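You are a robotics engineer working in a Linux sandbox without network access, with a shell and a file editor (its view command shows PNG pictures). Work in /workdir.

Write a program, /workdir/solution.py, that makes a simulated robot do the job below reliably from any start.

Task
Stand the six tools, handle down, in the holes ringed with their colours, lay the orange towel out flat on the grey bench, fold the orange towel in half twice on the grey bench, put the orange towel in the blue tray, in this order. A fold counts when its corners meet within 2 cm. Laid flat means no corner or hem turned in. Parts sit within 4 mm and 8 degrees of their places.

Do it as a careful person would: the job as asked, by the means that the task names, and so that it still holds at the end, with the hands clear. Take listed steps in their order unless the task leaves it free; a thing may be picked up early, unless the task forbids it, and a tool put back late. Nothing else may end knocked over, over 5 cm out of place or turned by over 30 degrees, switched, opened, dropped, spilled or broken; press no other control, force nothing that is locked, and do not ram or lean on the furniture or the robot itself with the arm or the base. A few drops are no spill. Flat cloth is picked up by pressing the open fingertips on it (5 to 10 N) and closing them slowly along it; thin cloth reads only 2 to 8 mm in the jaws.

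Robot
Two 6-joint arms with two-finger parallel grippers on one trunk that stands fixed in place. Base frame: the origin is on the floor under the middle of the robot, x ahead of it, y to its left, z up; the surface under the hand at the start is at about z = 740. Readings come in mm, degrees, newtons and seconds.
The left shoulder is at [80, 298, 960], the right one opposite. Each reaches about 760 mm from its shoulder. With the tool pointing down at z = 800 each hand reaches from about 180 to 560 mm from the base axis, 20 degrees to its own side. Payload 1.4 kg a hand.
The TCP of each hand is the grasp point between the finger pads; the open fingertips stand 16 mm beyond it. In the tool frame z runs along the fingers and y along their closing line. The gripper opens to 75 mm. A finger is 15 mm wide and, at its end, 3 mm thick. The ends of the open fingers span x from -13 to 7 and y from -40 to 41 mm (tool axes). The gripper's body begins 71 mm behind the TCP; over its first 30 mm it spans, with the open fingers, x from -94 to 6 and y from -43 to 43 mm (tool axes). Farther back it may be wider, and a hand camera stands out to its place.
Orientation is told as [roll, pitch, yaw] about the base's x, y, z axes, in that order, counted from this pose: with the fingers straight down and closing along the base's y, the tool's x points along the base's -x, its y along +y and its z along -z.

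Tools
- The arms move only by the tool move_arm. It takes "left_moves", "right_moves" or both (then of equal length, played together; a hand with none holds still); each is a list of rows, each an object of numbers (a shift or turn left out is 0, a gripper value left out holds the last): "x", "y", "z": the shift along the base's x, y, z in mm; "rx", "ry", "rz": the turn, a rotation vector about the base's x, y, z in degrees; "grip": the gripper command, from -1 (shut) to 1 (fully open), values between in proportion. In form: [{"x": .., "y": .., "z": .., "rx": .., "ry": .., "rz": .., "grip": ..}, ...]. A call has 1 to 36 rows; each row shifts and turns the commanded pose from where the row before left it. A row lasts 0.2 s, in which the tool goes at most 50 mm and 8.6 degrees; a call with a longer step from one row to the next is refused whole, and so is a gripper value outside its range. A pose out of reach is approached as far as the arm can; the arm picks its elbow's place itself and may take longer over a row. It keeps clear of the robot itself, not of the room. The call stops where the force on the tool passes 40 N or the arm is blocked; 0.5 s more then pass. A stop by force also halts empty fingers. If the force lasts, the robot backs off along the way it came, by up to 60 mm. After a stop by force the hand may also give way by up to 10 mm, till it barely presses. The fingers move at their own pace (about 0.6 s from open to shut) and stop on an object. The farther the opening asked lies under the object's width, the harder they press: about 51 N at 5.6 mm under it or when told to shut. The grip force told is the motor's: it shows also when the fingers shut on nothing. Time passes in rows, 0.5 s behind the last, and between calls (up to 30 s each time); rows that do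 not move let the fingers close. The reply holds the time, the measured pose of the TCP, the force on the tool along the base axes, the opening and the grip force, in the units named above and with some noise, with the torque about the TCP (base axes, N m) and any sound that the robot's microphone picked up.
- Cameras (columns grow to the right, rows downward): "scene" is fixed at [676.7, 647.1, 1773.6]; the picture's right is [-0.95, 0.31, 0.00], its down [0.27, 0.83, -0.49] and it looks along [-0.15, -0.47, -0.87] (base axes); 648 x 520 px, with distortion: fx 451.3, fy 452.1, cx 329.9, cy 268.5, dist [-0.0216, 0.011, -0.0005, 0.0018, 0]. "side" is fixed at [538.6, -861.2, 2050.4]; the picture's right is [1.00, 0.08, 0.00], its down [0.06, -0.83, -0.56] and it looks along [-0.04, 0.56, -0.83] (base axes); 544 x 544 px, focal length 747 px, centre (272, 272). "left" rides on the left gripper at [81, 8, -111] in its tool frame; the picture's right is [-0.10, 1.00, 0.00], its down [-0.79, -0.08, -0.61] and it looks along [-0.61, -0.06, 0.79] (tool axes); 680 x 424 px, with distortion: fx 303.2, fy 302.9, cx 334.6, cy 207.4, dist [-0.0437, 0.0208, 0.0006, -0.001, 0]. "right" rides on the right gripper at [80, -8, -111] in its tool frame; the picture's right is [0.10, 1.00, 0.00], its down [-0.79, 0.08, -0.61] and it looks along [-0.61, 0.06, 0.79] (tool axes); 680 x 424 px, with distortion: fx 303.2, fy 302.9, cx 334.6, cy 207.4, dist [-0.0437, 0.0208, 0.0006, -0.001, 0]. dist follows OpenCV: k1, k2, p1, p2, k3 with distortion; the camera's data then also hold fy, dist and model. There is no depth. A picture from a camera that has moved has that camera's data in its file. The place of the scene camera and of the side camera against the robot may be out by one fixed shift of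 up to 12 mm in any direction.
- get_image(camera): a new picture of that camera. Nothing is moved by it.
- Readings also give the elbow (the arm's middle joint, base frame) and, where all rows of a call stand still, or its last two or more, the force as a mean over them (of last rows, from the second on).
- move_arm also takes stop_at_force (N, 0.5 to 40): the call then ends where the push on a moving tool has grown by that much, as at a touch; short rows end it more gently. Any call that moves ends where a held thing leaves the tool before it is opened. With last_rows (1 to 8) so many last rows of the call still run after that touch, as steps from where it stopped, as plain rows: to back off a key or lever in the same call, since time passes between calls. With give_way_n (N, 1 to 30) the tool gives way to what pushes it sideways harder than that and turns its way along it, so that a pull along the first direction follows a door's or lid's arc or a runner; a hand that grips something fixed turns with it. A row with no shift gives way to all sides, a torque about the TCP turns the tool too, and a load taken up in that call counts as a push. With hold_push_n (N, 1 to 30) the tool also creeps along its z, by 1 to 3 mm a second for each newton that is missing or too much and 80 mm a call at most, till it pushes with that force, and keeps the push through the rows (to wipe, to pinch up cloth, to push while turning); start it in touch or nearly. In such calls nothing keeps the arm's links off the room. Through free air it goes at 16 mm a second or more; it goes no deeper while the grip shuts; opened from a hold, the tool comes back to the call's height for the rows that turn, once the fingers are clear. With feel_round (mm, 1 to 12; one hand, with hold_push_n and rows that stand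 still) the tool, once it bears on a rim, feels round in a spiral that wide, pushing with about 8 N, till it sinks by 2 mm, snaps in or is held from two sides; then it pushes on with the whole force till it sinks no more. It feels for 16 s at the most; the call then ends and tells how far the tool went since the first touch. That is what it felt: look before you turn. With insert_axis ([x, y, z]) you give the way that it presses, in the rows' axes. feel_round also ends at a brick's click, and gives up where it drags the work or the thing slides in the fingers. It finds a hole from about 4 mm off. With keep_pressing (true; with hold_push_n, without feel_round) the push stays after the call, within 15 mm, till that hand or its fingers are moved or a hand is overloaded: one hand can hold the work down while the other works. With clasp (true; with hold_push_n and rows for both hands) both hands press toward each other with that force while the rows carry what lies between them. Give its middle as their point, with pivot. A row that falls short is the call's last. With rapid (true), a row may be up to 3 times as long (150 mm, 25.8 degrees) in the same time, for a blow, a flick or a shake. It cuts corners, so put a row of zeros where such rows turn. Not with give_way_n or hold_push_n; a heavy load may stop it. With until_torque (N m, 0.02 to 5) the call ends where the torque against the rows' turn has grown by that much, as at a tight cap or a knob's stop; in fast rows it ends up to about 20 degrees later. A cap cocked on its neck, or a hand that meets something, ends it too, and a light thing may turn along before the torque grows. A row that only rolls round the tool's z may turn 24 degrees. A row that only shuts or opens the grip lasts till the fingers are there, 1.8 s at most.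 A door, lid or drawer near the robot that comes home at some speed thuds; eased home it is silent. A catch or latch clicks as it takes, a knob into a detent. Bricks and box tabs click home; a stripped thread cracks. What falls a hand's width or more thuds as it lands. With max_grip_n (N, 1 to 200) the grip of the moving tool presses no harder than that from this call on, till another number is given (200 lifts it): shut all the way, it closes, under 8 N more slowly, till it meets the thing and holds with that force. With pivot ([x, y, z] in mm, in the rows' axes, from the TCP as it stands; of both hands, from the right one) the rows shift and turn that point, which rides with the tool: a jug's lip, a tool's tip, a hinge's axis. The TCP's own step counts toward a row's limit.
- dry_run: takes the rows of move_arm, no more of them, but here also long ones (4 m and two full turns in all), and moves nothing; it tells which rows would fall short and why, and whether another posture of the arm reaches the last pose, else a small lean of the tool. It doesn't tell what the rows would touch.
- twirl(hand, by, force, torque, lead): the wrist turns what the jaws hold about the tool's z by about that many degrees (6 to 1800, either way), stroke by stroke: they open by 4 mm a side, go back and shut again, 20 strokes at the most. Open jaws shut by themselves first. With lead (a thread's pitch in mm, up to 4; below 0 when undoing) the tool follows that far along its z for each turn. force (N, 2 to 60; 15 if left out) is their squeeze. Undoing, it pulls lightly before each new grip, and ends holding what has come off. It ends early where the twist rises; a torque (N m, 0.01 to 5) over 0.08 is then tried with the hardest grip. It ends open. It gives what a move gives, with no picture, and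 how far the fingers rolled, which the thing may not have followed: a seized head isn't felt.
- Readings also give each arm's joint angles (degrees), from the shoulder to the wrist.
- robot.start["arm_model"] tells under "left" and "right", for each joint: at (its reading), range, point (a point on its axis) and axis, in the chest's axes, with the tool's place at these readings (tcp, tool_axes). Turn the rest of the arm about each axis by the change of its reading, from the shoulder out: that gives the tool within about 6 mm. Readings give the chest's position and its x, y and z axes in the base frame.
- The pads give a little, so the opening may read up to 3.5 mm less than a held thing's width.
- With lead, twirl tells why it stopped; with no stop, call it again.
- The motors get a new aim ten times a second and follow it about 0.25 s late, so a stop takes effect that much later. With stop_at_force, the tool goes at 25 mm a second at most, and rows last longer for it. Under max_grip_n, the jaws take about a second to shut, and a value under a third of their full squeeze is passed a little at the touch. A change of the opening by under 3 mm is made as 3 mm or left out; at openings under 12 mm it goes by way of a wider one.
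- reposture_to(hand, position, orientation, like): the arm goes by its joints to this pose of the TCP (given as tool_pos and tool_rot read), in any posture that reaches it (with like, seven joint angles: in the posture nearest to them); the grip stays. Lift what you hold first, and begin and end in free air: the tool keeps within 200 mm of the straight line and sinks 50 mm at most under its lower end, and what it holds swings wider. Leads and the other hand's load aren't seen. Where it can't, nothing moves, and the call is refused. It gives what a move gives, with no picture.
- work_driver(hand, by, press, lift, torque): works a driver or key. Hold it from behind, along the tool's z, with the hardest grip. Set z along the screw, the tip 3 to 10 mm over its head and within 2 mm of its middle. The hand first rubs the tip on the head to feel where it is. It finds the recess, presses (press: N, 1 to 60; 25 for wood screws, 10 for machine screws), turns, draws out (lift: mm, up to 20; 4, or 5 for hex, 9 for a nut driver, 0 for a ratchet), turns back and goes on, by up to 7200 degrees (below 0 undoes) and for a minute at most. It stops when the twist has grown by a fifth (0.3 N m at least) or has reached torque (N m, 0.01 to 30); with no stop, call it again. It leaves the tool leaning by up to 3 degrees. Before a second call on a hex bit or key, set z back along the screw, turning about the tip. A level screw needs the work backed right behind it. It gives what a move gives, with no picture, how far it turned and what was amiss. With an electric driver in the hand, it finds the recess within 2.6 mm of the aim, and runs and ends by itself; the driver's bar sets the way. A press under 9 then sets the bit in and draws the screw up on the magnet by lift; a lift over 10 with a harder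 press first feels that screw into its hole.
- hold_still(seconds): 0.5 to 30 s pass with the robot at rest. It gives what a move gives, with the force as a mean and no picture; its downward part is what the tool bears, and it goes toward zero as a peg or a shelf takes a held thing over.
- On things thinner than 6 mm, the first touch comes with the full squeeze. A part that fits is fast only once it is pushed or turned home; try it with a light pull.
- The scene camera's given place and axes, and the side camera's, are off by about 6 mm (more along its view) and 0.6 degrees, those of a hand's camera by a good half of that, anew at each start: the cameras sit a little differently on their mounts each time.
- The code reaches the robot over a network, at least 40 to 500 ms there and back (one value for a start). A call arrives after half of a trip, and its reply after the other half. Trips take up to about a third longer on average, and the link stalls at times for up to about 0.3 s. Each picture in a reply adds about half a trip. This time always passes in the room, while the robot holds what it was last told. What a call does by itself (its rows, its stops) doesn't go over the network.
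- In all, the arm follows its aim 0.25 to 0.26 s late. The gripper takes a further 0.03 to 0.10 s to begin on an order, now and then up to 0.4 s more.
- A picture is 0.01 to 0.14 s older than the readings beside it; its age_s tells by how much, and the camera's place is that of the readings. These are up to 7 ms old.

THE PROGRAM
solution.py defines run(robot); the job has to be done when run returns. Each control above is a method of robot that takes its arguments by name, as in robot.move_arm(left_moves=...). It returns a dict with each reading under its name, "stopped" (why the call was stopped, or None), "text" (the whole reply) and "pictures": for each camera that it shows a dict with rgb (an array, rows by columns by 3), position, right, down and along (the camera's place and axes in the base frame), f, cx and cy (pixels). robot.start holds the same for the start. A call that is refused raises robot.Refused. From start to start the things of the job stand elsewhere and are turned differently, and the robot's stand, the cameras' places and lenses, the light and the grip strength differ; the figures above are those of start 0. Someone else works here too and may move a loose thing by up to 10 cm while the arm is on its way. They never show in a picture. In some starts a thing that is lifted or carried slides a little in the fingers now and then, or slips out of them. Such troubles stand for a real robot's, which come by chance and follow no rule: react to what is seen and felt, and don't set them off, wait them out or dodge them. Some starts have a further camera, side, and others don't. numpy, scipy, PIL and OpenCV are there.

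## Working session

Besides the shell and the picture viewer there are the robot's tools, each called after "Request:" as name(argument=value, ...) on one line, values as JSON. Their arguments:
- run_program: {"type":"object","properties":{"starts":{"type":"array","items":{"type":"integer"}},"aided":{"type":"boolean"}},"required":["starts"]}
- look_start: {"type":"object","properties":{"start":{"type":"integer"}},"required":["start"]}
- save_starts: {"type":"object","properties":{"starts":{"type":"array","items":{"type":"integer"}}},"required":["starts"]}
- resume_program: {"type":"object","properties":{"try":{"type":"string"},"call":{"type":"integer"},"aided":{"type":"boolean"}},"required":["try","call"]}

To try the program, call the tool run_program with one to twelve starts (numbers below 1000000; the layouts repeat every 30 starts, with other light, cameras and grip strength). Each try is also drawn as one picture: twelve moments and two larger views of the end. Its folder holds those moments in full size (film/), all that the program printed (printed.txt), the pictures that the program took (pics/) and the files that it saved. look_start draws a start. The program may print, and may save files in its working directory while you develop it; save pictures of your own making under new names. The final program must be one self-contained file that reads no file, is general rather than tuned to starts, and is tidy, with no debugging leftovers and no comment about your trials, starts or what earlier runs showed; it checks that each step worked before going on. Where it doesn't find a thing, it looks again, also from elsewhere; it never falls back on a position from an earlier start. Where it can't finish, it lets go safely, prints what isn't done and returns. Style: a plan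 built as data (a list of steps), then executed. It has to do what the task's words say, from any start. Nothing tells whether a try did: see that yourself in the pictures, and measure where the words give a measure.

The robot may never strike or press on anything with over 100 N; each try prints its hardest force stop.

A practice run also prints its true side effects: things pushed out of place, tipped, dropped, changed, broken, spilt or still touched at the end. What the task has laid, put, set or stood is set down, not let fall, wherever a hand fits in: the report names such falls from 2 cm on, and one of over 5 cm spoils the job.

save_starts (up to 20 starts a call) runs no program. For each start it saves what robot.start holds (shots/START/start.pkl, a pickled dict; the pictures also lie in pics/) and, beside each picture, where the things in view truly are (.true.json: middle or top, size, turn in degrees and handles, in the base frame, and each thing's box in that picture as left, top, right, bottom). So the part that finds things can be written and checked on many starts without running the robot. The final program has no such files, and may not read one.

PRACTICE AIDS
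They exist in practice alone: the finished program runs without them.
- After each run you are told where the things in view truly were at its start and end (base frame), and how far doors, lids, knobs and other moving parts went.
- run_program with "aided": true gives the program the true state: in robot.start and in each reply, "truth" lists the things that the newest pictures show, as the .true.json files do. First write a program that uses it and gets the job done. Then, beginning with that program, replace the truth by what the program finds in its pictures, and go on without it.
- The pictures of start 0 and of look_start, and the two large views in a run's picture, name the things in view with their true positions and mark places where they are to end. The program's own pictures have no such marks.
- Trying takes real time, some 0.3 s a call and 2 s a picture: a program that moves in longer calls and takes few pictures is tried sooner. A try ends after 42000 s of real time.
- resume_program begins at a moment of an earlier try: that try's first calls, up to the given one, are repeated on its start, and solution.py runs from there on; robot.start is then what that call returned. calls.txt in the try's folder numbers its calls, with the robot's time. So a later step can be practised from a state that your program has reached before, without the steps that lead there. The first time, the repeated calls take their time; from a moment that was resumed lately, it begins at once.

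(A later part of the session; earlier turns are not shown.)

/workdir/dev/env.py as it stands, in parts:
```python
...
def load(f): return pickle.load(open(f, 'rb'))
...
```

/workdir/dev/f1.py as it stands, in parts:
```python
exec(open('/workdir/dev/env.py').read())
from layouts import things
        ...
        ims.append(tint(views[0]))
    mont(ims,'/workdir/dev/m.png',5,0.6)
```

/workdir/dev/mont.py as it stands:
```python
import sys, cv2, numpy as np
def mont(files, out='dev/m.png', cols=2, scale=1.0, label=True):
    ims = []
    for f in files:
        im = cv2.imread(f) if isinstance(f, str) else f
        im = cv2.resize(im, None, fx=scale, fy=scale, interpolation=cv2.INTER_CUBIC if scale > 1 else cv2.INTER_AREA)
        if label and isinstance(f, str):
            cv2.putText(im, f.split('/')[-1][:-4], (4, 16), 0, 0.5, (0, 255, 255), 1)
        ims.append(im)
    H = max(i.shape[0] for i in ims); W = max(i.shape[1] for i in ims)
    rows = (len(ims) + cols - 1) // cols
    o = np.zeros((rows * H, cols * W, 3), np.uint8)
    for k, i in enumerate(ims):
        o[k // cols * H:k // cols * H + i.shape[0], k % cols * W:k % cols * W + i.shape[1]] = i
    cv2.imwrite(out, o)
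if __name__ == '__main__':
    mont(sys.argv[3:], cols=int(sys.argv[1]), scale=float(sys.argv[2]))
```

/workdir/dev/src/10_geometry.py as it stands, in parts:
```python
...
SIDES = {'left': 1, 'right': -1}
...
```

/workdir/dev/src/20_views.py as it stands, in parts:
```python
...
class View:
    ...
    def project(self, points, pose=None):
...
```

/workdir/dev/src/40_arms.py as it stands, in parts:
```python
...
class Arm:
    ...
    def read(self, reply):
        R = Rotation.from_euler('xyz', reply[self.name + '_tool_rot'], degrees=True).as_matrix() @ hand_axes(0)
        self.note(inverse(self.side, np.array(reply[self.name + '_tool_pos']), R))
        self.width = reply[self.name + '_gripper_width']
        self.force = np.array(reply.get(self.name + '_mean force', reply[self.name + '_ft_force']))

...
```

```bash
cd /workdir; for s in 6 7 8 9 10 11; do echo "=== $s"; grep -v "carry\|travel\|sight [lrs][a-z]* [0-9]\|survey\|anchor\|  low\|   tray\|LEFT\|workplace\|STEP" runs/048_start$s/log.txt | cut -c1-210; done
```

```text
=== 6
  56.9 #29 {'stop': 1, 'high': 105}
  61.8 #34   tips [(-30, 'r', [582, -70], 0.12), (-22, 'r', [370, 36], 0.11), (-14, 'r', [426, -72], 0.17), (12, 'r', [444, 150], 0.18)]
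  68.2 #36   tip right [582. -70. 740.] 126.8 8.8 36.8 seen [578. -74. 740.] 122.76 0.1 | [[385,69,743],[453,-39,745],[578,-75,747],[444,84,764]] 0.3
  75.9 #40   shut [ 0.2 -3.5 -2.5] [1.8 0.7 3.3] 3.1 | [[384,69,743],[453,-39,745],[566,-55,747],[449,83,763]] 0.3
  92.4 #47   trail [ 305.9 -136.3  960.3] [578. 110. 740.] -163.02 0.13 364.15 | [[555,116,743],[424,-95,743],[304,-140,963],[358,-162,747]] 0.32
  97.3 #49   tip left [578. 110. 740.] -163.02 8.8 -73.02 seen [582. 102. 740.] -160.75 0.21 | [[555,116,743],[424,-95,743],[304,-141,963],[358,-162,747]] 0.32
 104.9 #53   shut [ 2.3 -3.5  5.7] [ 4.7 -1.6  5.6] 4.2 | [[564,146,757],[429,-92,743],[304,-141,963],[365,-162,747]] 0.31
 112.3 #55   diagonal 3.1 2.9 | [[228,75,1036],[269,24,776],[449,-216,1035],[418,-52,806]] 0.25
 125.1 #63   tips [([618, -142], 113, 0.06), ([278, 210], 42, 0.08), ([288, 30], 24, 0.13), ([346, 168], -71, 0.18), ([298, 408], -58, 0.18), ([496, 102], -125, 0.2), ([490, -98], 55, 0.2), ([630, -102], -165, 
 132.1 #65   tip right [288.  30. 740.] 24.63 3.68 -65.37 seen [286.  30. 740.] 24.91 0.1 | [[411,139,853],[283,29,749],[618,-145,749],[512,5,743]] 0.45
 139.5 #69   shut [ 1.   0.2 -0.3] [-3.1 -1.9  5.1] 4.4 | [[409,139,854],[308,40,751],[624,-139,756],[511,5,743]] 0.46
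 150.7 #72   edge 2.9 3.4 | [[668,118,1120],[714,-115,1149],[698,-117,785],[744,158,827]] 0.14
 159.0 #74   down 3.1 3.4 | [[269,93,792],[306,-121,758],[663,-110,743],[619,181,746]] 0.9
 167.5 #81   slab [[234, 129], [286, -156], [668, -110], [620, 180]] [385.  290.2 389.5 294.5] [296. 384. 288. 352.] 0.95 lack [ 2.  14.5  6.2  1. ] | [[239,133,743],[289,-147,755],[663,-110,743],[620,181,746]]
 167.5 #81 DONE lay the towel flat open 0.93 top 768.0 pairs [284. 489. 384. 376. 466. 294.] by height [[0, 0, 743], [424, -243, 743], [381, 48, 746], [50, -280, 755]] tray ([511.0, -317.0, 755.0], -91.0)
 167.5 #81 checkpoint lay the towel flat
 175.4 #83   sight left [[0.0, -1.0], [-3.0, -4.0], [0.0, -2.0], [1.0, -1.0]] [256. 184. 304. 336.] 1.0 54.49 35.9
 175.4 #84   sight right [[6.0, 5.0], [-1.0, 1.0], [-8.0, -0.0], [1.0, -2.0]] [104. 320. 168.   0.] 0.99 21.44 14.44
 183.2 #88   shut [-0.6  0.6  1. ] [-1.  -0.8  9. ] 4.0 [ 0.6 -1.7 -2.8] [-3.2 -1.1  4.2] 3.8 | [[238,133,743],[285,-152,755],[648,-110,743],[598,181,746]] 0.9
 191.5 #89   hang 3.8 3.8 | [[298,136,743],[570,64,772],[595,100,805],[305,149,772]] 0.11
 206.8 #97   slab [[288, 62], [291, -118], [583, -129], [598, 56]] [291.9 181.2 310.5 186.1] [192. 264. 208. 304.] 0.89 lack [10.3 17.1  1.5  6.7] | [[291,21,743],[583,19,744],[594,52,752],[299,62,747]] 0.46
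 206.8 #97 DONE fold the towel in half open 0.46 top 779.0 pairs [292. 305.  42.  35. 287. 295.] by height [[0, 0, 743], [292, -2, 744], [8, 41, 747], [303, 31, 752]] tray ([511.0, -317.0, 755.0], -91.0)
 206.8 #97 checkpoint fold the towel in half
 211.7 #99   sight left [[-1.0, -5.0], [-2.0, -3.0], [-1.0, -3.0], [-8.0, 0.0]] [200. 160. 120. 232.] 0.89 45.17 32.4
 211.7 #100   sight right [[-0.0, -4.0], [0.0, 6.0], [-9.0, 14.0], [4.0, 4.0]] [168. 192.  96. 272.] 0.91 33.68 32.4
 220.9 #105   shut [17.1 -4.6  4.6] [-1.6  1.  15.5] 8.4 [-2.4 -0.3 -2.3] [-1.8 -1.2  7. ] 5.5 | [[315,24,743],[573,7,744],[585,39,752],[316,54,768]] 0.44
 223.9 #107   apex left 6.3 [[489.0, -137.0], [505.0, 49.0]] [[7.0, 3.0], [18.0, -5.0]] [  8. 120. 192.   0.] 0.92 | [[272,30,862],[489,18,744],[497,51,752],[286,56,886]] 0.35
 223.9 #108   apex right 5.2 [[493.0, -118.0], [503.0, 57.0]] [[10.0, 23.0], [16.0, 3.0]] [ 16.  96. 192. 120.] 0.81 | [[272,30,862],[489,18,744],[497,51,752],[286,56,886]] 0.35
 228.5 #109   down [ 1.5 -3.6 27.5] 4.4 [ 1.5  0.9 22.6] 5.2 | [[465,16,775],[500,15,743],[509,48,753],[479,45,791]] 0.23
 236.8 #116   slab [[357, 60], [362, -125], [508, -137], [517, 49]] [146.6 185.4 160.3 187.5] [216. 160. 224. 168.] 0.91 lack [ 6.5  1.8 14.3  3.5] | [[478,11,778],[503,14,743],[513,48,752],[515,51,761]] 0.25
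 236.8 #116 DONE fold the towel in half again open 0.25 top 780.0 pairs [25. 51. 54. 35. 39.  4.] by height [[0, 0, 743], [10, 34, 752], [12, 37, 761], [-25, -3, 778]] tray ([511.0, -317.0, 755.0], -91.0)
 236.8 #116 checkpoint fold the towel in half again
 242.6 #121   sight right [[-6.0, 1.0], [-4.0, -3.0], [-4.0, -2.0], [-6.0, 6.0]] [  0. 128. 184. 144.] 0.96 60.07 23.68
 251.3 #126   shut [-0.4  4.9  3.2] [-1.7  0.8 14.3] 8.8 | [[477,-2,778],[501,2,743],[510,35,752],[512,39,761]] 0.23
 254.2 #130   lifted 7.6 | [[471,-19,780],[494,-22,744],[506,11,752],[508,16,760]] 0.17
 259.9 #131   in 7.6 [-39.7 -73.4  18. ] | [[508,-287,771],[522,-203,766],[541,-234,754],[543,-229,762]] 0.25
 267.6 #138   in tray 30376 -19.59 [ 513.8 -317.8  740. ] -0.46 | [[508,-286,771],[522,-203,766],[541,-233,754],[543,-228,762]] 0.27
 267.6 #138 DONE put the towel in the tray open 0.27 top 780.0 pairs [84. 62. 68. 36. 33.  5.] by height [[0, 0, 754], [2, 5, 762], [-19, 30, 766], [-33, -53, 771]] tray ([511.0, -317.0, 755.0], -91.0)
 267.6 #138 checkpoint put the towel in the tray
=== 7
  61.0 #29 {'stop': 1, 'high': 195}
  78.2 #39   wall 2.7 [  0. 117.  29.] [ 353.1 -352.1  740. ] [ 0.5 -0.3  3.6]
  87.6 #47   tips [(-41, 'r', [574, -118], 0.08), (-26, 'r', [420, -120], 0.12), (-23, 'r', [364, -16], 0.11), (19, 'r', [456, -116], 0.27)]
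  94.9 #49   tip right [ 574. -118.  740.] 123.54 6.4 33.54 seen [ 574. -120.  740.] 124.13 0.05 | [[385,19,743],[453,-89,745],[578,-125,747],[444,34,764]] 0.3
 103.2 #53   shut [-0.1 -5.4 -0.3] [4.9 1.4 3.8] 2.5 | [[384,19,743],[453,-89,745],[566,-110,753],[450,33,763]] 0.3
 120.8 #61   trail [ 276.8 -173.9  962.1] [588.  64. 740.] -147.83 0.05 391.4 | [[597,60,743],[422,-87,743],[280,-179,973],[321,-227,744]] 0.42
 126.5 #63   tip left [588.  64. 740.] -147.83 11.2 -57.83 seen [588.  66. 740.] -146.17 0.05 | [[597,60,743],[422,-87,743],[280,-179,972],[321,-227,744]] 0.42
 137.5 #69   shut [2.7 1.5 2.2] [ 4.9 -1.1  4.1] 3.5 | [[580,42,747],[420,-87,743],[279,-180,972],[322,-227,744]] 0.41
 144.9 #71   diagonal 3.0 2.3 | [[233,91,1024],[265,-4,800],[421,-255,1042],[434,-133,785]] 0.3
 158.4 #79   tips [([592, -214], 125, 0.09), ([276, 130], 59, 0.05), ([272, 70], -23, 0.15), ([458, -162], 58, 0.22), ([342, -84], 38, 0.27)] expected [305.  -27.1 740. ] | [[407,150,855],[354,30,743],[595,-226
 165.7 #81   tip right [342. -84. 740.] 38.77 0.0 -51.23 seen | [[408,150,855],[354,30,743],[595,-226,754],[513,-108,743]] 0.42
 173.7 #85   shut [5.3 4.3 3.5] [-2.6 -2.4  6.3] 4.2 | [[409,150,856],[350,28,743],[591,-226,755],[509,-107,743]] 0.38
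=== 8
  60.3 #29 {'stop': 1, 'high': 195}
  77.2 #39   wall 2.6 [  0. 117.  29.] [ 473.7 -406.2  740. ] [-0.7 -0.7  2.6]
  87.8 #47   tips [(-36, 'r', [626, -122], 0.09), (-26, 'r', [470, -126], 0.12), (-5, 'r', [418, -20], 0.17), (25, 'r', [506, -122], 0.29)]
  97.7 #49   tip right [ 626. -122.  740.] 126.76 11.2 36.76 seen [ 620. -126.  740.] 125.68 0.08 | [[435,20,743],[503,-89,745],[628,-124,747],[490,29,764]] 0.29
 108.9 #55   shut [-0.  -4.8 -4.1] [5.3 1.2 3.1] 3.8 | [[435,20,743],[503,-89,745],[615,-108,751],[501,30,767]] 0.3
 127.2 #63   trail [ 277.4 -229.2  961.8] [510.  20. 740.] -126.38 0.06 333.51 | [[514,26,751],[349,-177,743],[282,-232,967],[304,-232,747]] 0.33
 132.4 #65   tip left [510.  20. 740.] -126.38 7.43 -36.38 seen [518.  18. 740.] -139.03 0.09 | [[514,26,751],[349,-177,743],[282,-233,967],[304,-232,747]] 0.33
 140.9 #69   shut [1.  1.2 2.9] [ 4.8 -2.6  5. ] 3.2 | [[496,12,754],[353,-172,743],[282,-233,967],[308,-227,747]] 0.32
 148.6 #71   diagonal 2.9 3.5 | [[216,31,1039],[283,-73,803],[427,-304,1038],[425,-180,782]] 0.32
 162.2 #79   tips [([618, -254], 142, 0.08), ([300, 136], 17, 0.18), ([452, -208], 71, 0.15), ([378, -152], 43, 0.26), ([474, 106], 114, 0.27), ([336, 132], -12, 0.28)] expected [305.  -81.2 740. ] | [[390,94,8
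 162.2 #79 TROUBLE no free corner shows | [[390,94,872],[376,-45,743],[625,-252,747],[496,-173,743]] 0.42
 174.7 #87 NOT DONE lay the towel flat open 0.41 top 784.0 pairs [ 57. 380. 230. 323. 174. 152.] by height [[0, 0, 743], [119, -127, 743], [246, -210, 748], [-49, 30, 784]] tray ([483.0, -407.0, 755.0], -91.0)
=== 9
  58.8 #29 {'stop': 1, 'high': 105}
  75.7 #40   wall 2.7 [  0. 117.  29.] [ 435.9 -394.9  740. ] [ 0.5 -0.1  2.8]
  85.6 #48   tips [(-29, 'r', [622, -126], 0.11), (-7, 'r', [472, -124], 0.19), (-6, 'r', [422, -50], 0.19), (4, 'r', [418, -12], 0.19)]
  93.1 #50   tip right [ 622. -126.  740.] 121.42 11.2 31.42 seen [ 618. -132.  740.] 123.53 0.1 | [[435,19,743],[503,-89,745],[628,-125,747],[494,34,764]] 0.3
 102.2 #55   shut [-2.  -4.4 -3.2] [4.6 1.1 3.5] 4.6 | [[434,19,743],[503,-89,745],[613,-109,752],[500,33,763]] 0.3
 119.1 #62   trail [ 307.9 -219.   960.8] [590.   6. 740.] -171.76 0.09 360.08 | [[594,6,743],[421,-132,743],[316,-219,967],[434,-228,746]] 0.34
 124.3 #64   tip left [590.   6. 740.] -171.76 15.2 -81.76 seen [592.   2. 740.] -172.55 0.1 | [[594,6,743],[421,-132,743],[316,-220,967],[434,-228,746]] 0.34
 134.8 #70   shut [3.1 1.9 3.3] [ 5.9 -1.1  4.2] 3.2 | [[575,-1,744],[436,-129,743],[316,-220,967],[433,-236,747]] 0.33
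 142.7 #72   diagonal 3.2 3.0 | [[255,44,1026],[298,-19,803],[458,-290,1038],[463,-148,790]] 0.26
 155.9 #80   tips [([324, 10], -15, 0.06), ([616, -242], 99, 0.09), ([442, 14], -119, 0.11), ([612, -162], -138, 0.25)] expected [335.  -69.9 740. ] | [[429,106,857],[395,27,743],[619,-243,748],[547,-114,746]] 
 160.2 #82   tip right [324.  10. 740.] -15.63 25.28 74.37 seen [322.  34. 740.] 1.61 0.22 | [[430,106,857],[395,27,743],[619,-243,748],[547,-114,746]] 0.32
 168.3 #86   shut [5.4 6.2 4.6] [-2.  -0.6  5.1] 4.4 | [[430,106,856],[382,35,742],[614,-243,745],[546,-113,745]] 0.31
 180.1 #89   edge 3.2 4.0 | [[717,7,1147],[693,-163,1102],[723,-234,765],[734,26,771]] 0.1
 188.9 #91   down 3.0 4.4 | [[324,4,749],[340,-202,743],[653,-244,743],[631,51,743]] 0.85
 197.6 #98   slab [[282, 22], [308, -261], [684, -251], [661, 51]] [375.5 285.  379.9 303.6] [272. 376. 320. 376.] 0.91 lack [11.4 37.3  7.   4.5] | [[301,31,743],[335,-208,743],[653,-244,743],[631,51,743]] 0.8
 197.6 #98 NOT DONE lay the towel flat open 0.89 top 764.0 pairs [241. 447. 331. 320. 393. 296.] by height [[0, 0, 743], [34, -239, 743], [352, -275, 743], [330, 20, 743]] tray ([451.0, -388.0, 755.0], -90.0)
=== 10
  59.1 #29 {'stop': 1, 'high': 195}
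  75.3 #40   wall 2.7 [  0. 117.  29.] [ 425.4 -294.3  740. ] [ 1.  -0.5  3.9]
  84.6 #48   tips [(-34, 'r', [584, -70], 0.1), (-20, 'r', [386, -2], 0.13), (-15, 'r', [434, -68], 0.16), (-1, 'r', [382, 40], 0.21)]
  91.1 #50   tip right [584. -70. 740.] 120.66 8.8 30.66 seen [588. -70. 740.] 121.39 0.11 | [[385,69,743],[453,-39,745],[578,-75,747],[444,84,764]] 0.3
 101.3 #56   shut [ 1.8 -4.1 -0.4] [3.8 1.  4.6] 3.5 | [[384,69,743],[453,-39,745],[566,-57,752],[449,83,763]] 0.31
 117.0 #63   trail [ 287.8 -118.8  960.4] [616.  66. 740.] 167.41 0.07 374.83 | [[614,64,743],[416,-8,743],[280,-122,971],[377,-141,743]] 0.39
 122.2 #65   tip left [616.  66. 740.] 167.41 56.85 -72.59 seen [620.  60. 740.] 167.86 0.06 | [[614,64,743],[416,-8,743],[279,-122,971],[377,-141,743]] 0.39
 131.5 #70   shut [ 1.3 -5.5  3.4] [ 5.7 -0.8  3.9] 4.1 | [[593,52,764],[429,-5,743],[279,-123,971],[363,-146,743]] 0.38
 140.2 #72   diagonal 3.5 3.2 | [[237,165,1039],[263,65,820],[427,-198,1042],[433,-63,788]] 0.31
 153.8 #80   tips [([598, -146], 124, 0.08), ([304, 112], -32, 0.03), ([450, 132], -110, 0.17), ([352, 130], -74, 0.28), ([536, -10], -156, 0.28)] expected [318.9  31.7 740. ] | [[413,225,867],[350,95,743],[592
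 159.0 #82   tip right [304. 112. 740.] -32.18 15.2 57.82 seen [538.  20. 740.] 162.76 0.28 | [[413,225,867],[350,95,743],[592,-149,743],[534,-16,743]] 0.4
 167.0 #86   shut [-0.6  2.1  2.5] [-0.2  0.8  6.5] 6.4 | [[414,226,867],[343,96,743],[563,-155,743],[525,-10,743]] 0.38
 178.8 #89   edge 3.5 4.6 | [[690,135,1153],[698,-102,1110],[665,-150,809],[710,78,774]] 0.12
 187.3 #91   down 3.5 4.8 | [[291,152,759],[316,-106,743],[635,-186,743],[664,107,743]] 0.9
 196.7 #98   slab [[260, 144], [241, -147], [650, -184], [672, 105]] [410.7 291.9 414.1 290.3] [208. 352. 296. 416.] 0.78 lack [ 8.7 66.7  8.8 24.7] | [[265,149,743],[317,-108,743],[635,-186,743],[664,107,743]]
 196.7 #98 NOT DONE lay the towel flat open 0.95 top 769.0 pairs [262. 499. 401. 327. 408. 294.] by height [[0, 0, 743], [52, -257, 743], [370, -335, 743], [399, -42, 743]] tray ([413.0, -298.0, 755.0], -90.0)
=== 11
  57.7 #29 {'stop': 1, 'high': 195}
  73.6 #39   wall 2.6 [ -5.5 117.   30.4] [ 595.8 -343.5  740. ] [-0.2 -0.2  2.3]
  83.5 #47   tips [(-42, 'r', [634, -56], 0.06), (-27, 'r', [486, -60], 0.1), (-1, 'r', [438, 6], 0.19), (6, 'r', [428, 52], 0.2)]
  92.3 #49   tip right [634. -56. 740.] 120.24 13.2 30.24 seen [644. -50. 740.] 131.03 0.11 | [[436,70,743],[503,-39,745],[629,-74,747],[479,71,773]] 0.28
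 100.5 #53   shut [ 3.  -4.2 -1.1] [4.8 1.1 3.2] 3.4 | [[436,70,743],[503,-39,745],[620,-56,750],[482,72,775]] 0.28
 116.4 #60   trail [ 303.3 -167.2  958. ] [594.  92. 740.] -124.66 0.09 386.8 | [[595,77,743],[426,-114,743],[290,-180,956],[343,-142,743]] 0.38
 121.4 #62   tip left [594.  92. 740.] -124.66 8.8 -34.66 seen [596.  92. 740.] -128.07 0.04 | [[595,77,743],[426,-114,743],[290,-180,956],[343,-142,743]] 0.38
 129.2 #66   shut [4.  0.8 2.2] [ 5.5 -2.   4.7] 3.4 | [[579,60,743],[425,-115,743],[289,-181,955],[343,-141,743]] 0.37
 136.5 #68   diagonal 2.3 3.1 | [[242,84,1028],[333,1,777],[443,-258,1033],[426,-133,782]] 0.34
 149.5 #76   tips [([626, -118], -167, 0.07), ([500, -156], 62, 0.12), ([430, -108], 40, 0.15), ([326, 60], 0, 0.17), ([364, 104], -74, 0.2), ([498, 112], -143, 0.26), ([580, -166], 103, 0.26)] expected [335.  
 153.4 #78   tip right [326.  60. 740.] -0.9 18.77 89.1 seen | [[418,141,861],[397,44,743],[619,-155,767],[416,-119,743]] 0.4
 161.1 #82   shut [1.8 6.8 3.9] [-1.9 -0.7  5.1] 7.0 | [[419,141,861],[382,49,743],[615,-158,768],[413,-113,743]] 0.4
 172.9 #85   edge 2.3 6.5 | [[702,32,1159],[716,-141,1119],[785,-213,804],[719,13,783]] 0.12
 182.8 #88   down 2.3 6.5 | [[311,47,764],[343,-125,743],[682,-238,756],[670,42,750]] 0.87
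 191.7 #95   slab [[284, 70], [269, -215], [702, -241], [673, 54]] [433.1 287.  389.2 297.3] [224.  56. 264. 344.] 0.79 lack [ 6.5 78.3 40.6  1.1] | [[284,64,743],[346,-123,743],[682,-238,756],[670,42,750]] 0.9
 191.7 #95 NOT DONE lay the towel flat open 0.9 top 762.0 pairs [197. 500. 387. 355. 364. 280.] by height [[0, 0, 743], [62, -187, 743], [386, -22, 750], [398, -302, 756]] tray ([575.0, -359.0, 755.0], -91.0)
```

```bash
cd /workdir; cat > dev/pick.py <<'EOF'
exec(open('/workdir/dev/env.py').read())
# usage: pick.py run tag[:k] camera cols scale [starts...]   one view per start
import glob
run,tag,cam,cols,scale=sys.argv[1:6]
k=0
if ':' in tag: tag,k=tag.split(':'); k=int(k)
dirs=sorted(glob.glob(f'/workdir/runs/{run}_start*'),key=lambda d:int(d.split('start')[-1]))
if len(sys.argv)>6: dirs=[f'/workdir/runs/{run}_start{s}' for s in sys.argv[6:]]
ims=[]
for d in dirs:
    fs=sorted(glob.glob(d+f'/d*_{tag}.pkl'))
    if not fs or k>=len(fs): continue
    vs=[v for v in load(fs[k]) if v.name in cam.split(',') or cam=='any']
    for v in vs:
        im=v.rgb[...,::-1].copy()
        if os.environ.get('TINT'):
            im[v.free==0]=(im[v.free==0]*0.6+[50,0,50]).astype(np.uint8)
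            cv2.drawContours(im,cv2.findContours(v.towel.astype(np.uint8),cv2.RETR_LIST,1)[0],-1,(0,255,0),1)
        if v.name in SIDES: im=cv2.rotate(im,cv2.ROTATE_180)
        elif os.environ.get('CROP'):
            c=v.project(np.array([[450,-50,760.]]))[0].astype(int); r=int(os.environ['CROP'])
            im=cv2.resize(im[max(c[1]-r,0):c[1]+r,max(c[0]-r,0):c[0]+r],(420,420),interpolation=cv2.INTER_CUBIC)
        im=np.ascontiguousarray(im)
        cv2.putText(im,d.split('start')[-1],(5,28),0,1,(0,255,255),2)
        ims.append(im)
mont(ims,'/workdir/dev/m.png',int(cols),float(scale))
EOF
cat dev/env.py; python3 dev/pick.py 048 tips right 3 0.9
```

```text
import glob, sys
sys.path.insert(0, '/workdir/dev')
for _f in sorted(glob.glob('/workdir/dev/src/[0-9]*.py')) + ['/workdir/dev/devlib.py']:
    exec(compile(open(_f).read(), _f, 'exec'))
ALIAS()
from mont import mont
def LOG(*a): print(*[round(float(x), 2) if isinstance(x, (float, np.floating)) else x for x in a])
def SAVE(name, image): pass
def DUMP(name, thing): pass
def load(f): return pickle.load(open(f, 'rb'))
import json
def picture_of(f):
    p = json.load(open(f[:-4] + '.json')); p['rgb'] = cv2.imread(f)[..., ::-1].copy(); return p
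class Replay:
    "gives the pictures of a run in their order"
    def __init__(self, run):
        self.start = load('/workdir/shots/%s/start.pkl' % run.split('start')[1])
        self.files = [f for f in sorted(glob.glob('/workdir/runs/%s/pics/*.png' % run)) if not os.path.basename(f).startswith('000')]
    def get_image(self, camera):
        f = self.files.pop(0); assert camera in os.path.basename(f), (f, camera)
        return {'pictures': {camera: picture_of(f)}}
def survey_views(run, n=14):
    r = Replay(run); rig = Rig(r); views = []
    while len(views) < n:
        name = os.path.basename(r.files[0])[:-4].split('_')[-1]
        if name == 'right' and len(views) > 4 and views[-1].name == 'left': break
        views.append(rig.look(name))
    return rig, views
class Fake:
    "a robot that goes exactly where it is told"
    Refused = Exception
    def __init__(self, scene): self.scene = scene
def fake(scene):
    rig = scene.rig
    def play(aims, grips=None, rest=0, **k):
        for a in aims:
            a.aim = aims[a][-1]; a.q = a.aim.copy()
            if grips and a in grips: a.width = max(grips[a][-1], 4)
        return True
    rig.play = play
    for a in rig.arms.values(): a.aims = lambda track: track
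```

View /workdir/dev/m.png

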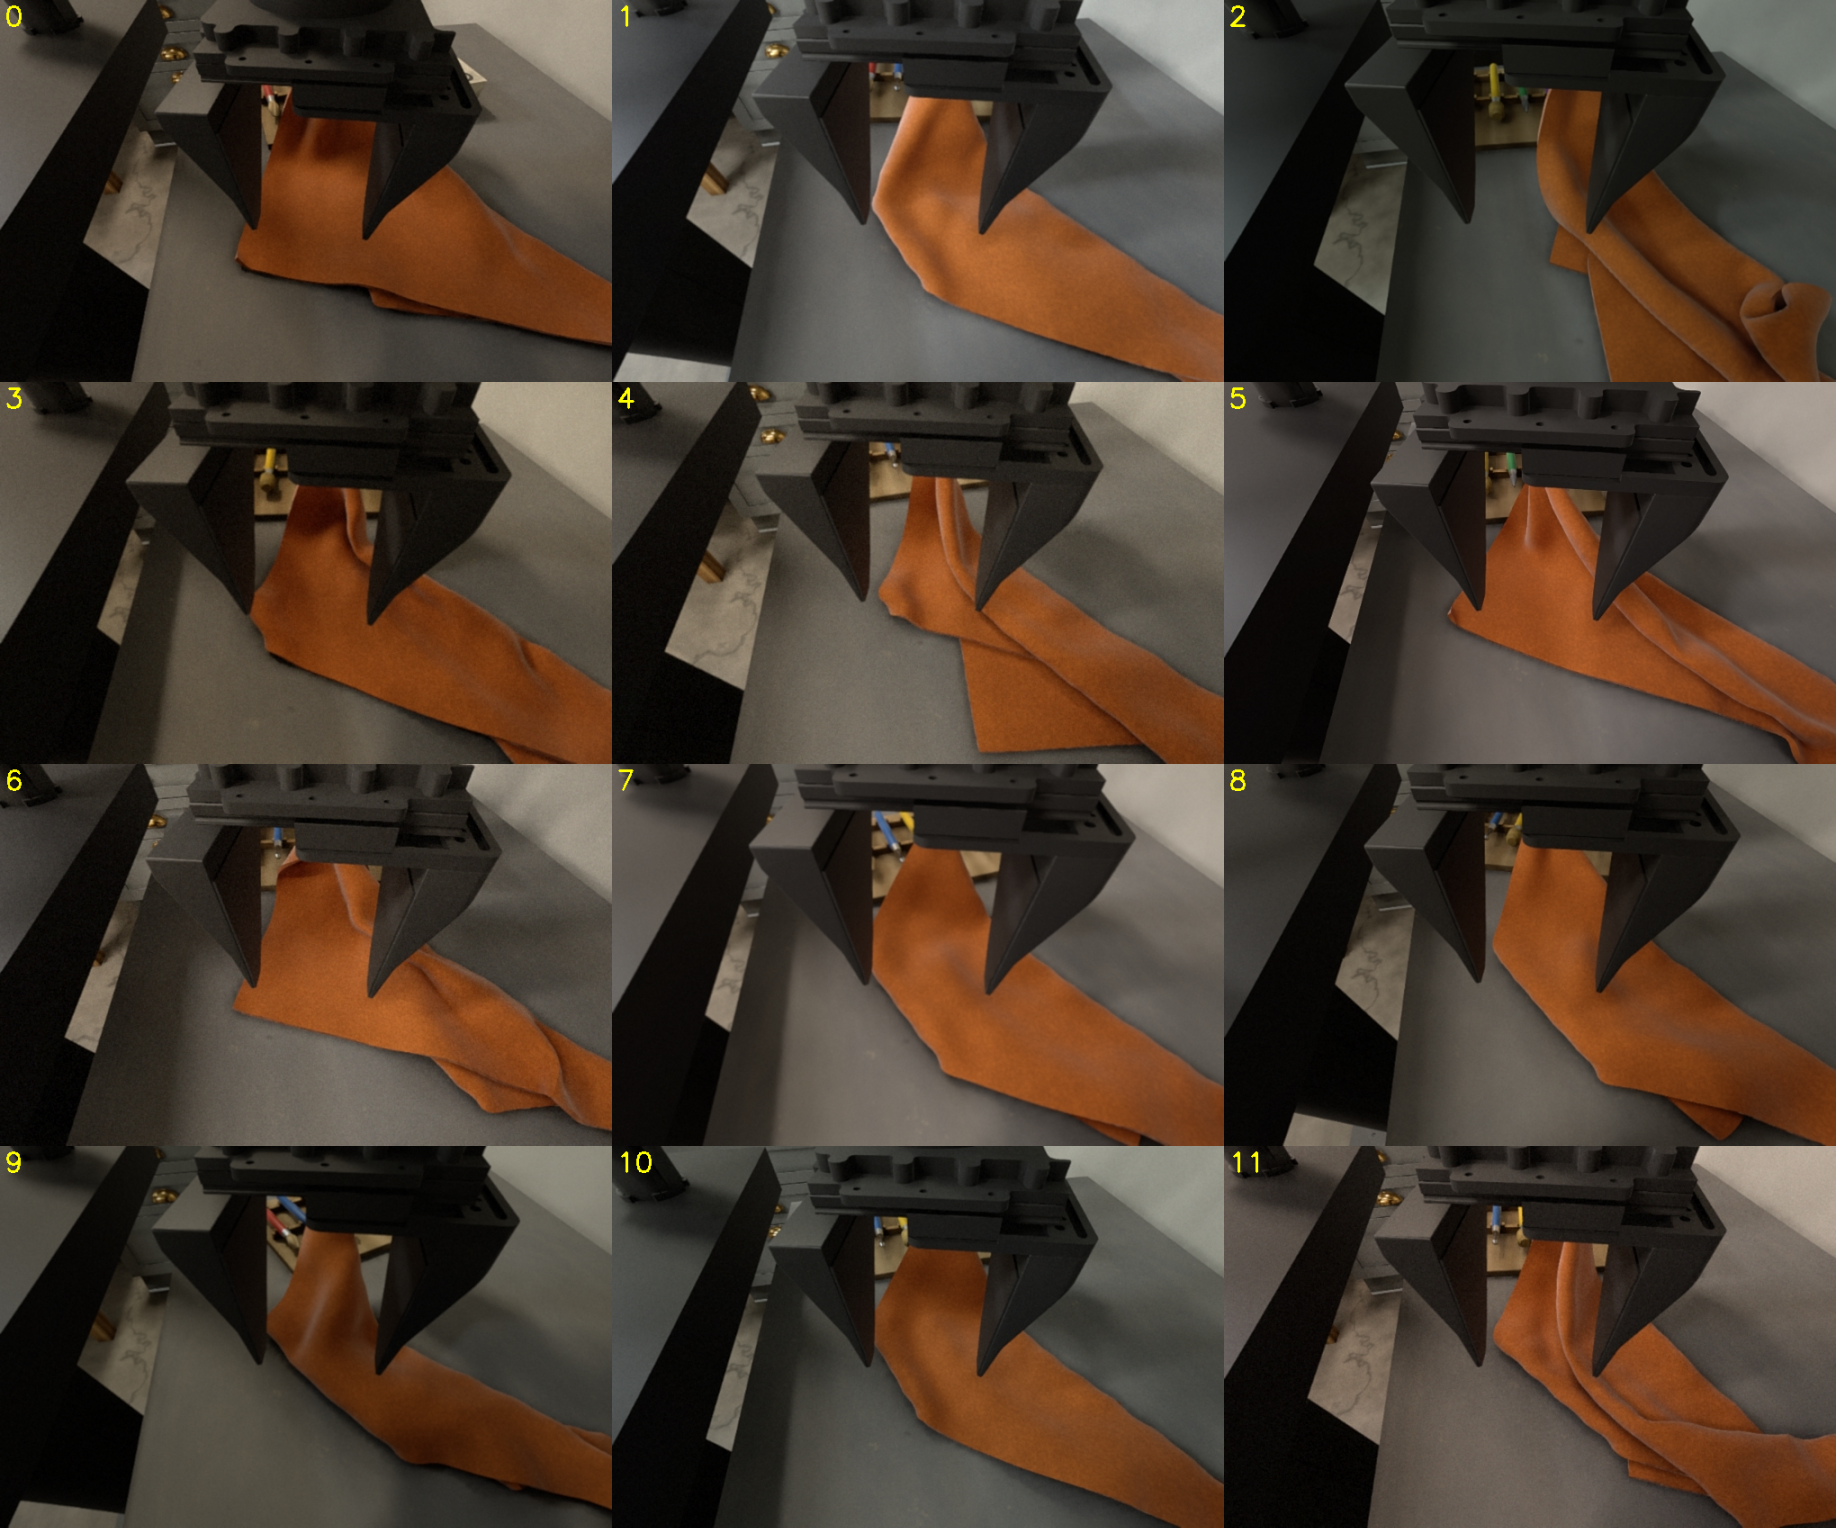

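```bash
cd /workdir; python3 dev/pick.py 048 after left 3 0.9
```

```text
(no output)
```

View /workdir/dev/m.png

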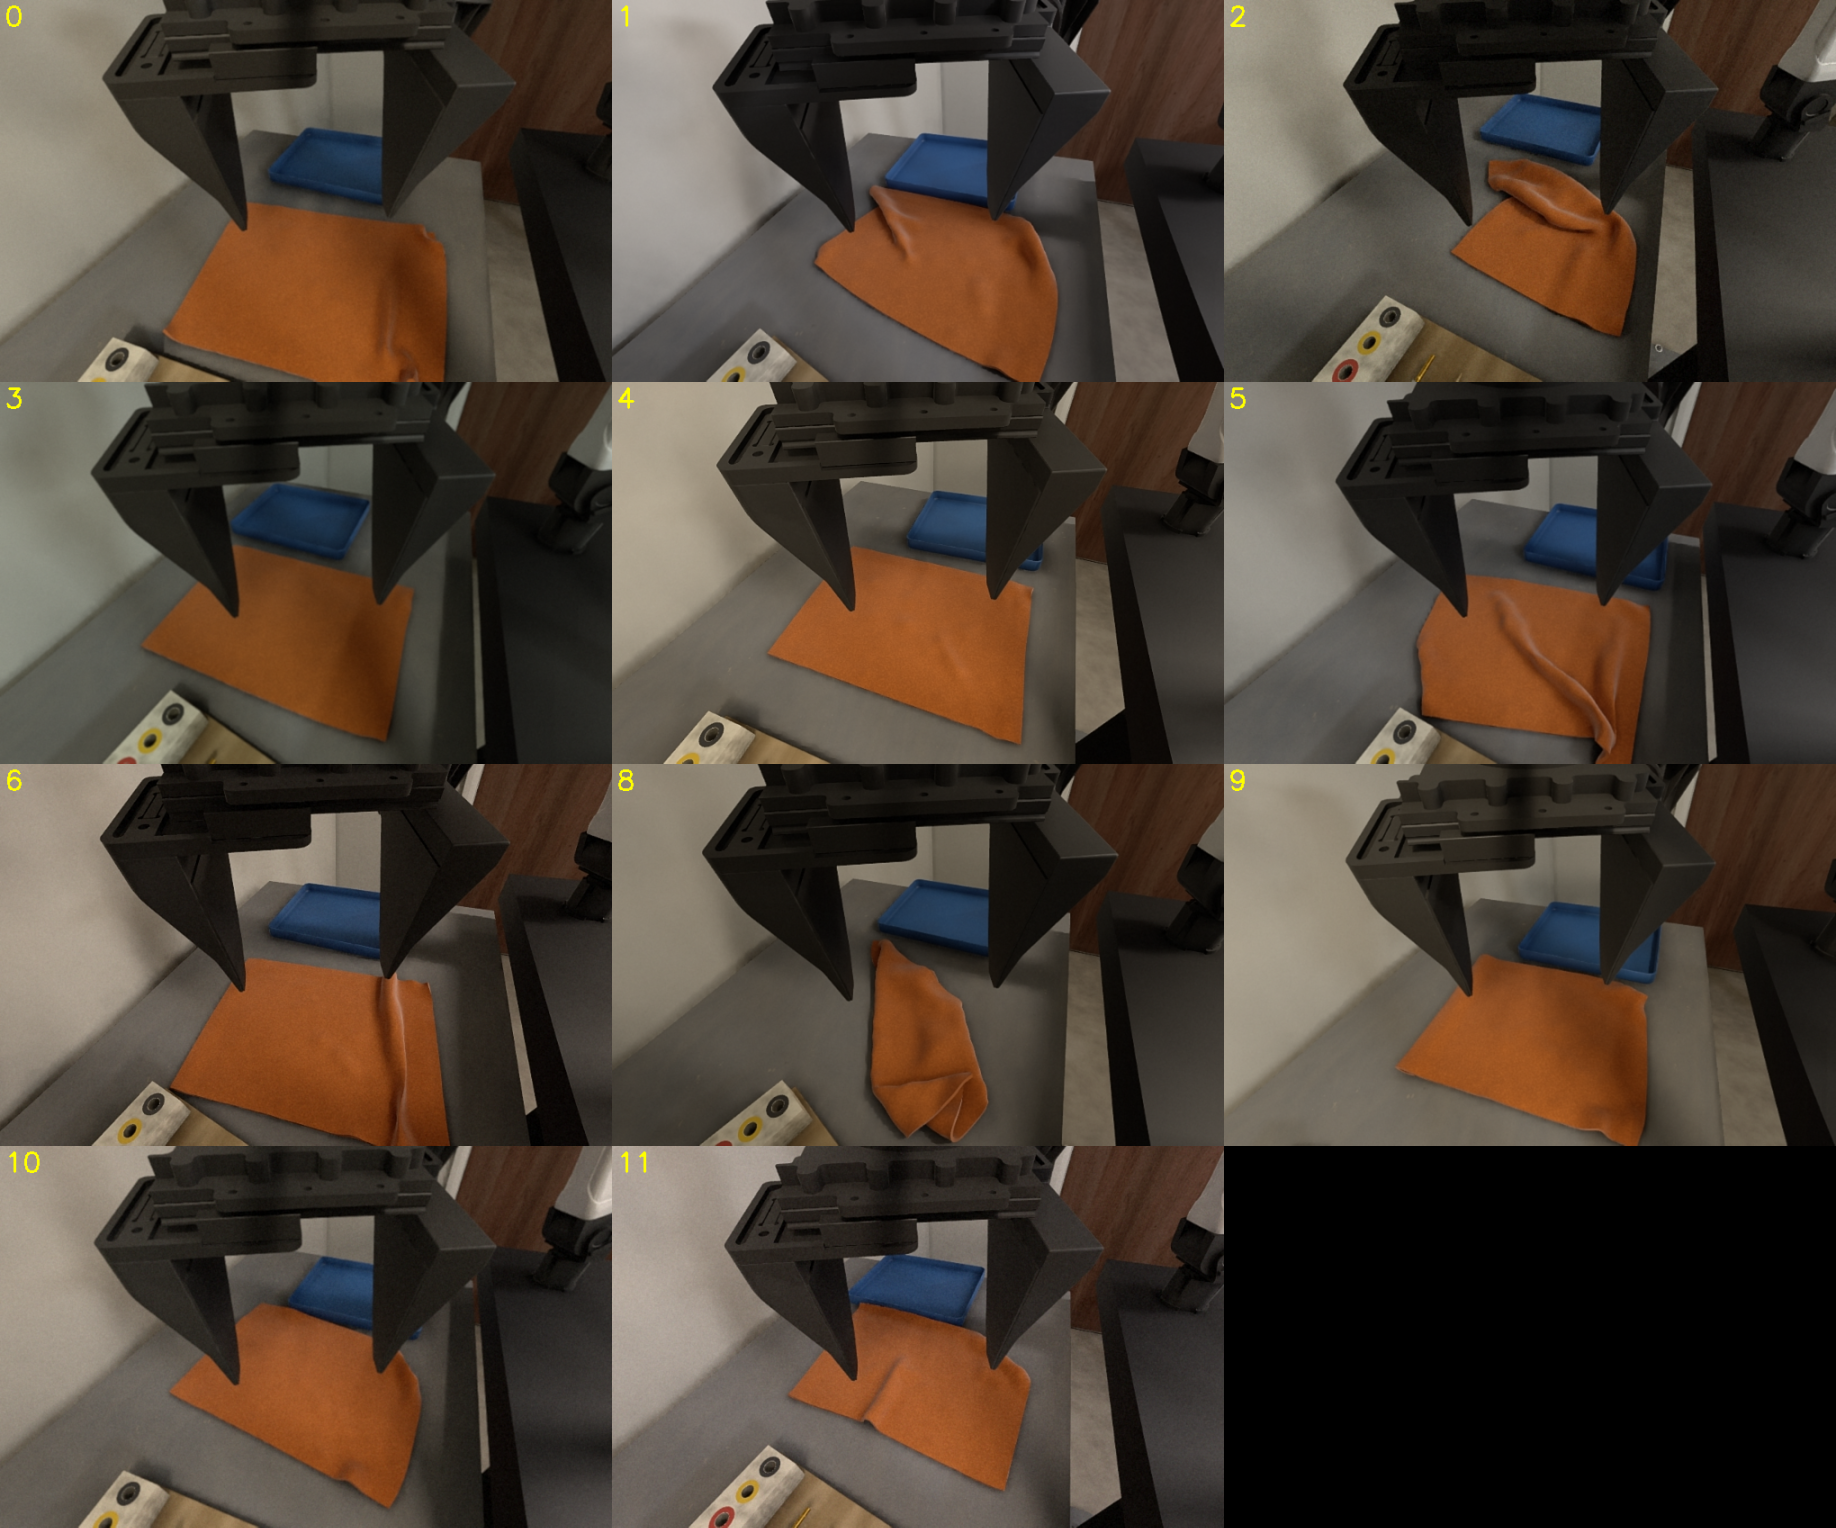

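```bash
cd /workdir; ls runs/048_start3/*.pkl runs/048_start6/*.pkl | tr '\n' ' '; python3 dev/pick.py 048 after:1 left,right 2 1.0 3 6; cp dev/m.png dev/m1.png; python3 dev/pick.py 048 tip:1 left 4 0.65; grep "carry" runs/048_start3/log.txt | tail -3 | cut -c1-400
```

```text
runs/048_start3/cp_29.pkl runs/048_start3/cp_83.pkl runs/048_start3/d001_over.pkl runs/048_start3/d002_tip.pkl runs/048_start3/d003_trail.pkl runs/048_start3/d004_tip.pkl runs/048_start3/d005_tips.pkl runs/048_start3/d006_tip.pkl runs/048_start3/d007_edge.pkl runs/048_start3/d008_after.pkl runs/048_start3/d009_hover.pkl runs/048_start3/d010_hover.pkl runs/048_start3/d011_after.pkl runs/048_start6/cp_116.pkl runs/048_start6/cp_138.pkl runs/048_start6/cp_29.pkl runs/048_start6/cp_81.pkl runs/048_start6/cp_97.pkl runs/048_start6/d001_over.pkl runs/048_start6/d002_tip.pkl runs/048_start6/d003_trail.pkl runs/048_start6/d004_tip.pkl runs/048_start6/d005_tips.pkl runs/048_start6/d006_tip.pkl runs/048_start6/d007_edge.pkl runs/048_start6/d008_after.pkl runs/048_start6/d009_hover.pkl runs/048_start6/d010_hover.pkl runs/048_start6/d011_after.pkl runs/048_start6/d012_hover.pkl runs/048_start6/d013_hover.pkl runs/048_start6/d014_apex.pkl runs/048_start6/d015_apex.pkl runs/048_start6/d016_after.pkl runs/048_start6/d017_hover.pkl runs/048_start6/d018_lifted.pkl runs/048_start6/d019_after.pkl  207.3 #90    carry {'l': '-88/13/25/34 -88/19/18/81 -58/14/19/26 -30/29/49/19 -2/14/26/26', 'r': '-88/13/22/70 -87/14/10/81 -56/20/22/26 -26/28/32/13 2/46/45/16'}
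 215.4 #91    carry {'l': '-1/20/39/23 -1/20/41/17 -1/19/46/14 -2/14/36/19 -2/14/35/9 0/14/41/15', 'r': '1/33/19/12 1/30/12/8 0/21/31/13 0/13/31/19 -1/5/27/9 -1/4/31/15'}
 223.5 #93    carry {'l': '1/15/34/14', 'r': '-1/5/18/14'}
```

View /workdir/dev/m1.png

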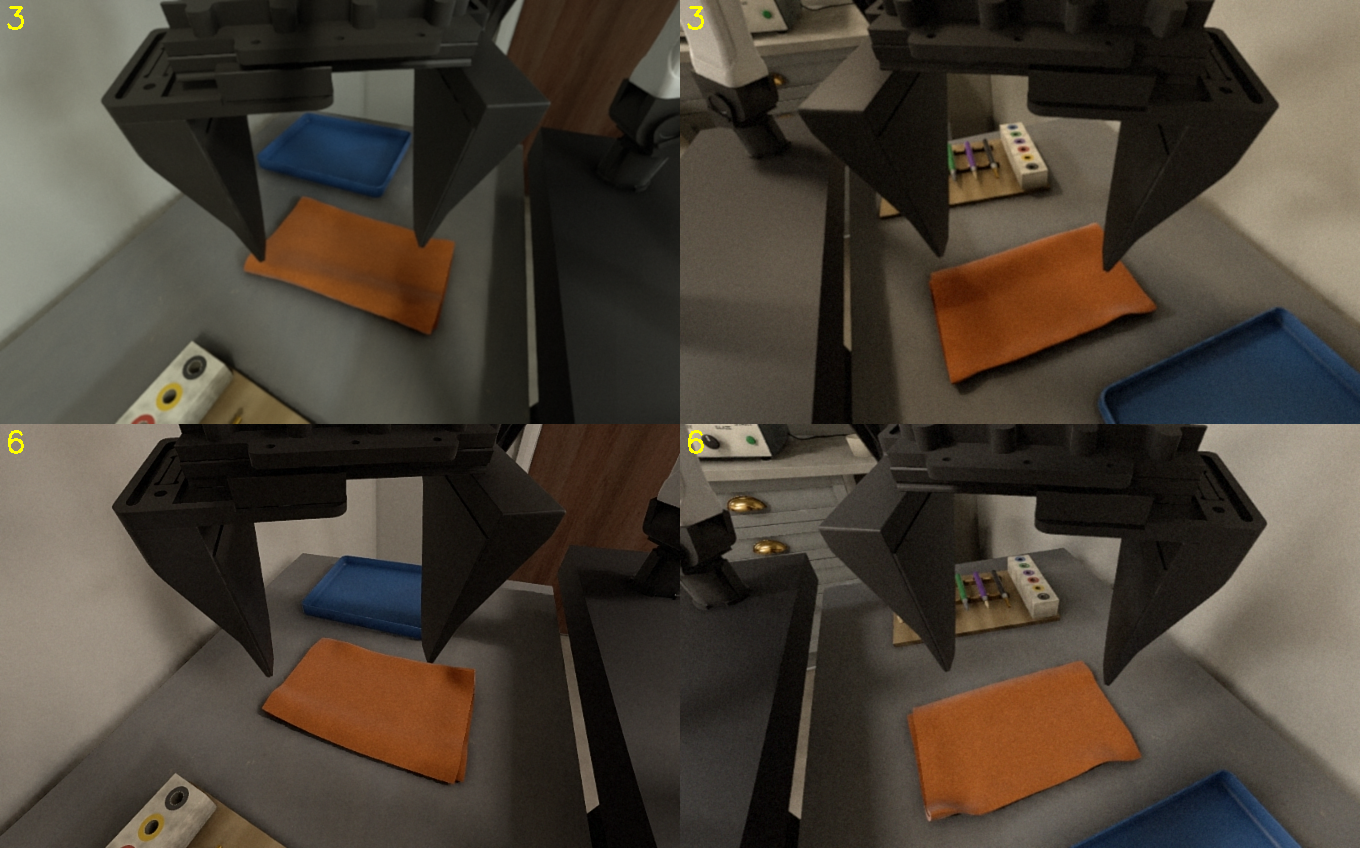

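View /workdir/dev/m.png

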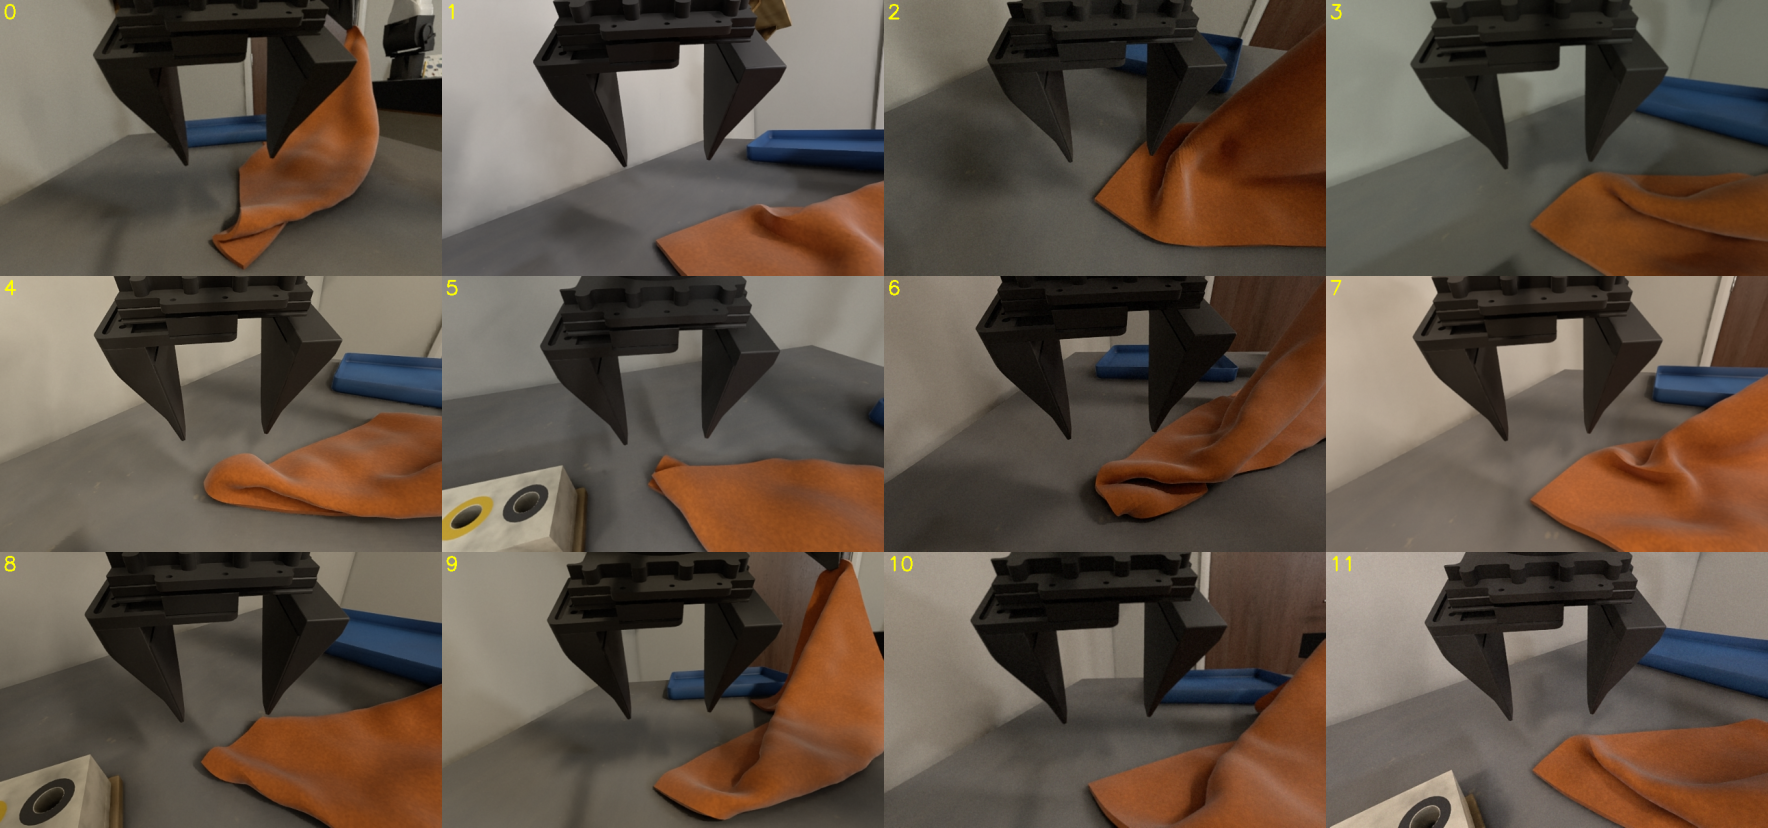

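```bash
cd /workdir; TINT=1 python3 dev/pick.py 048 after any 4 0.7 4 10 11 5
```

```text
(no output)
```

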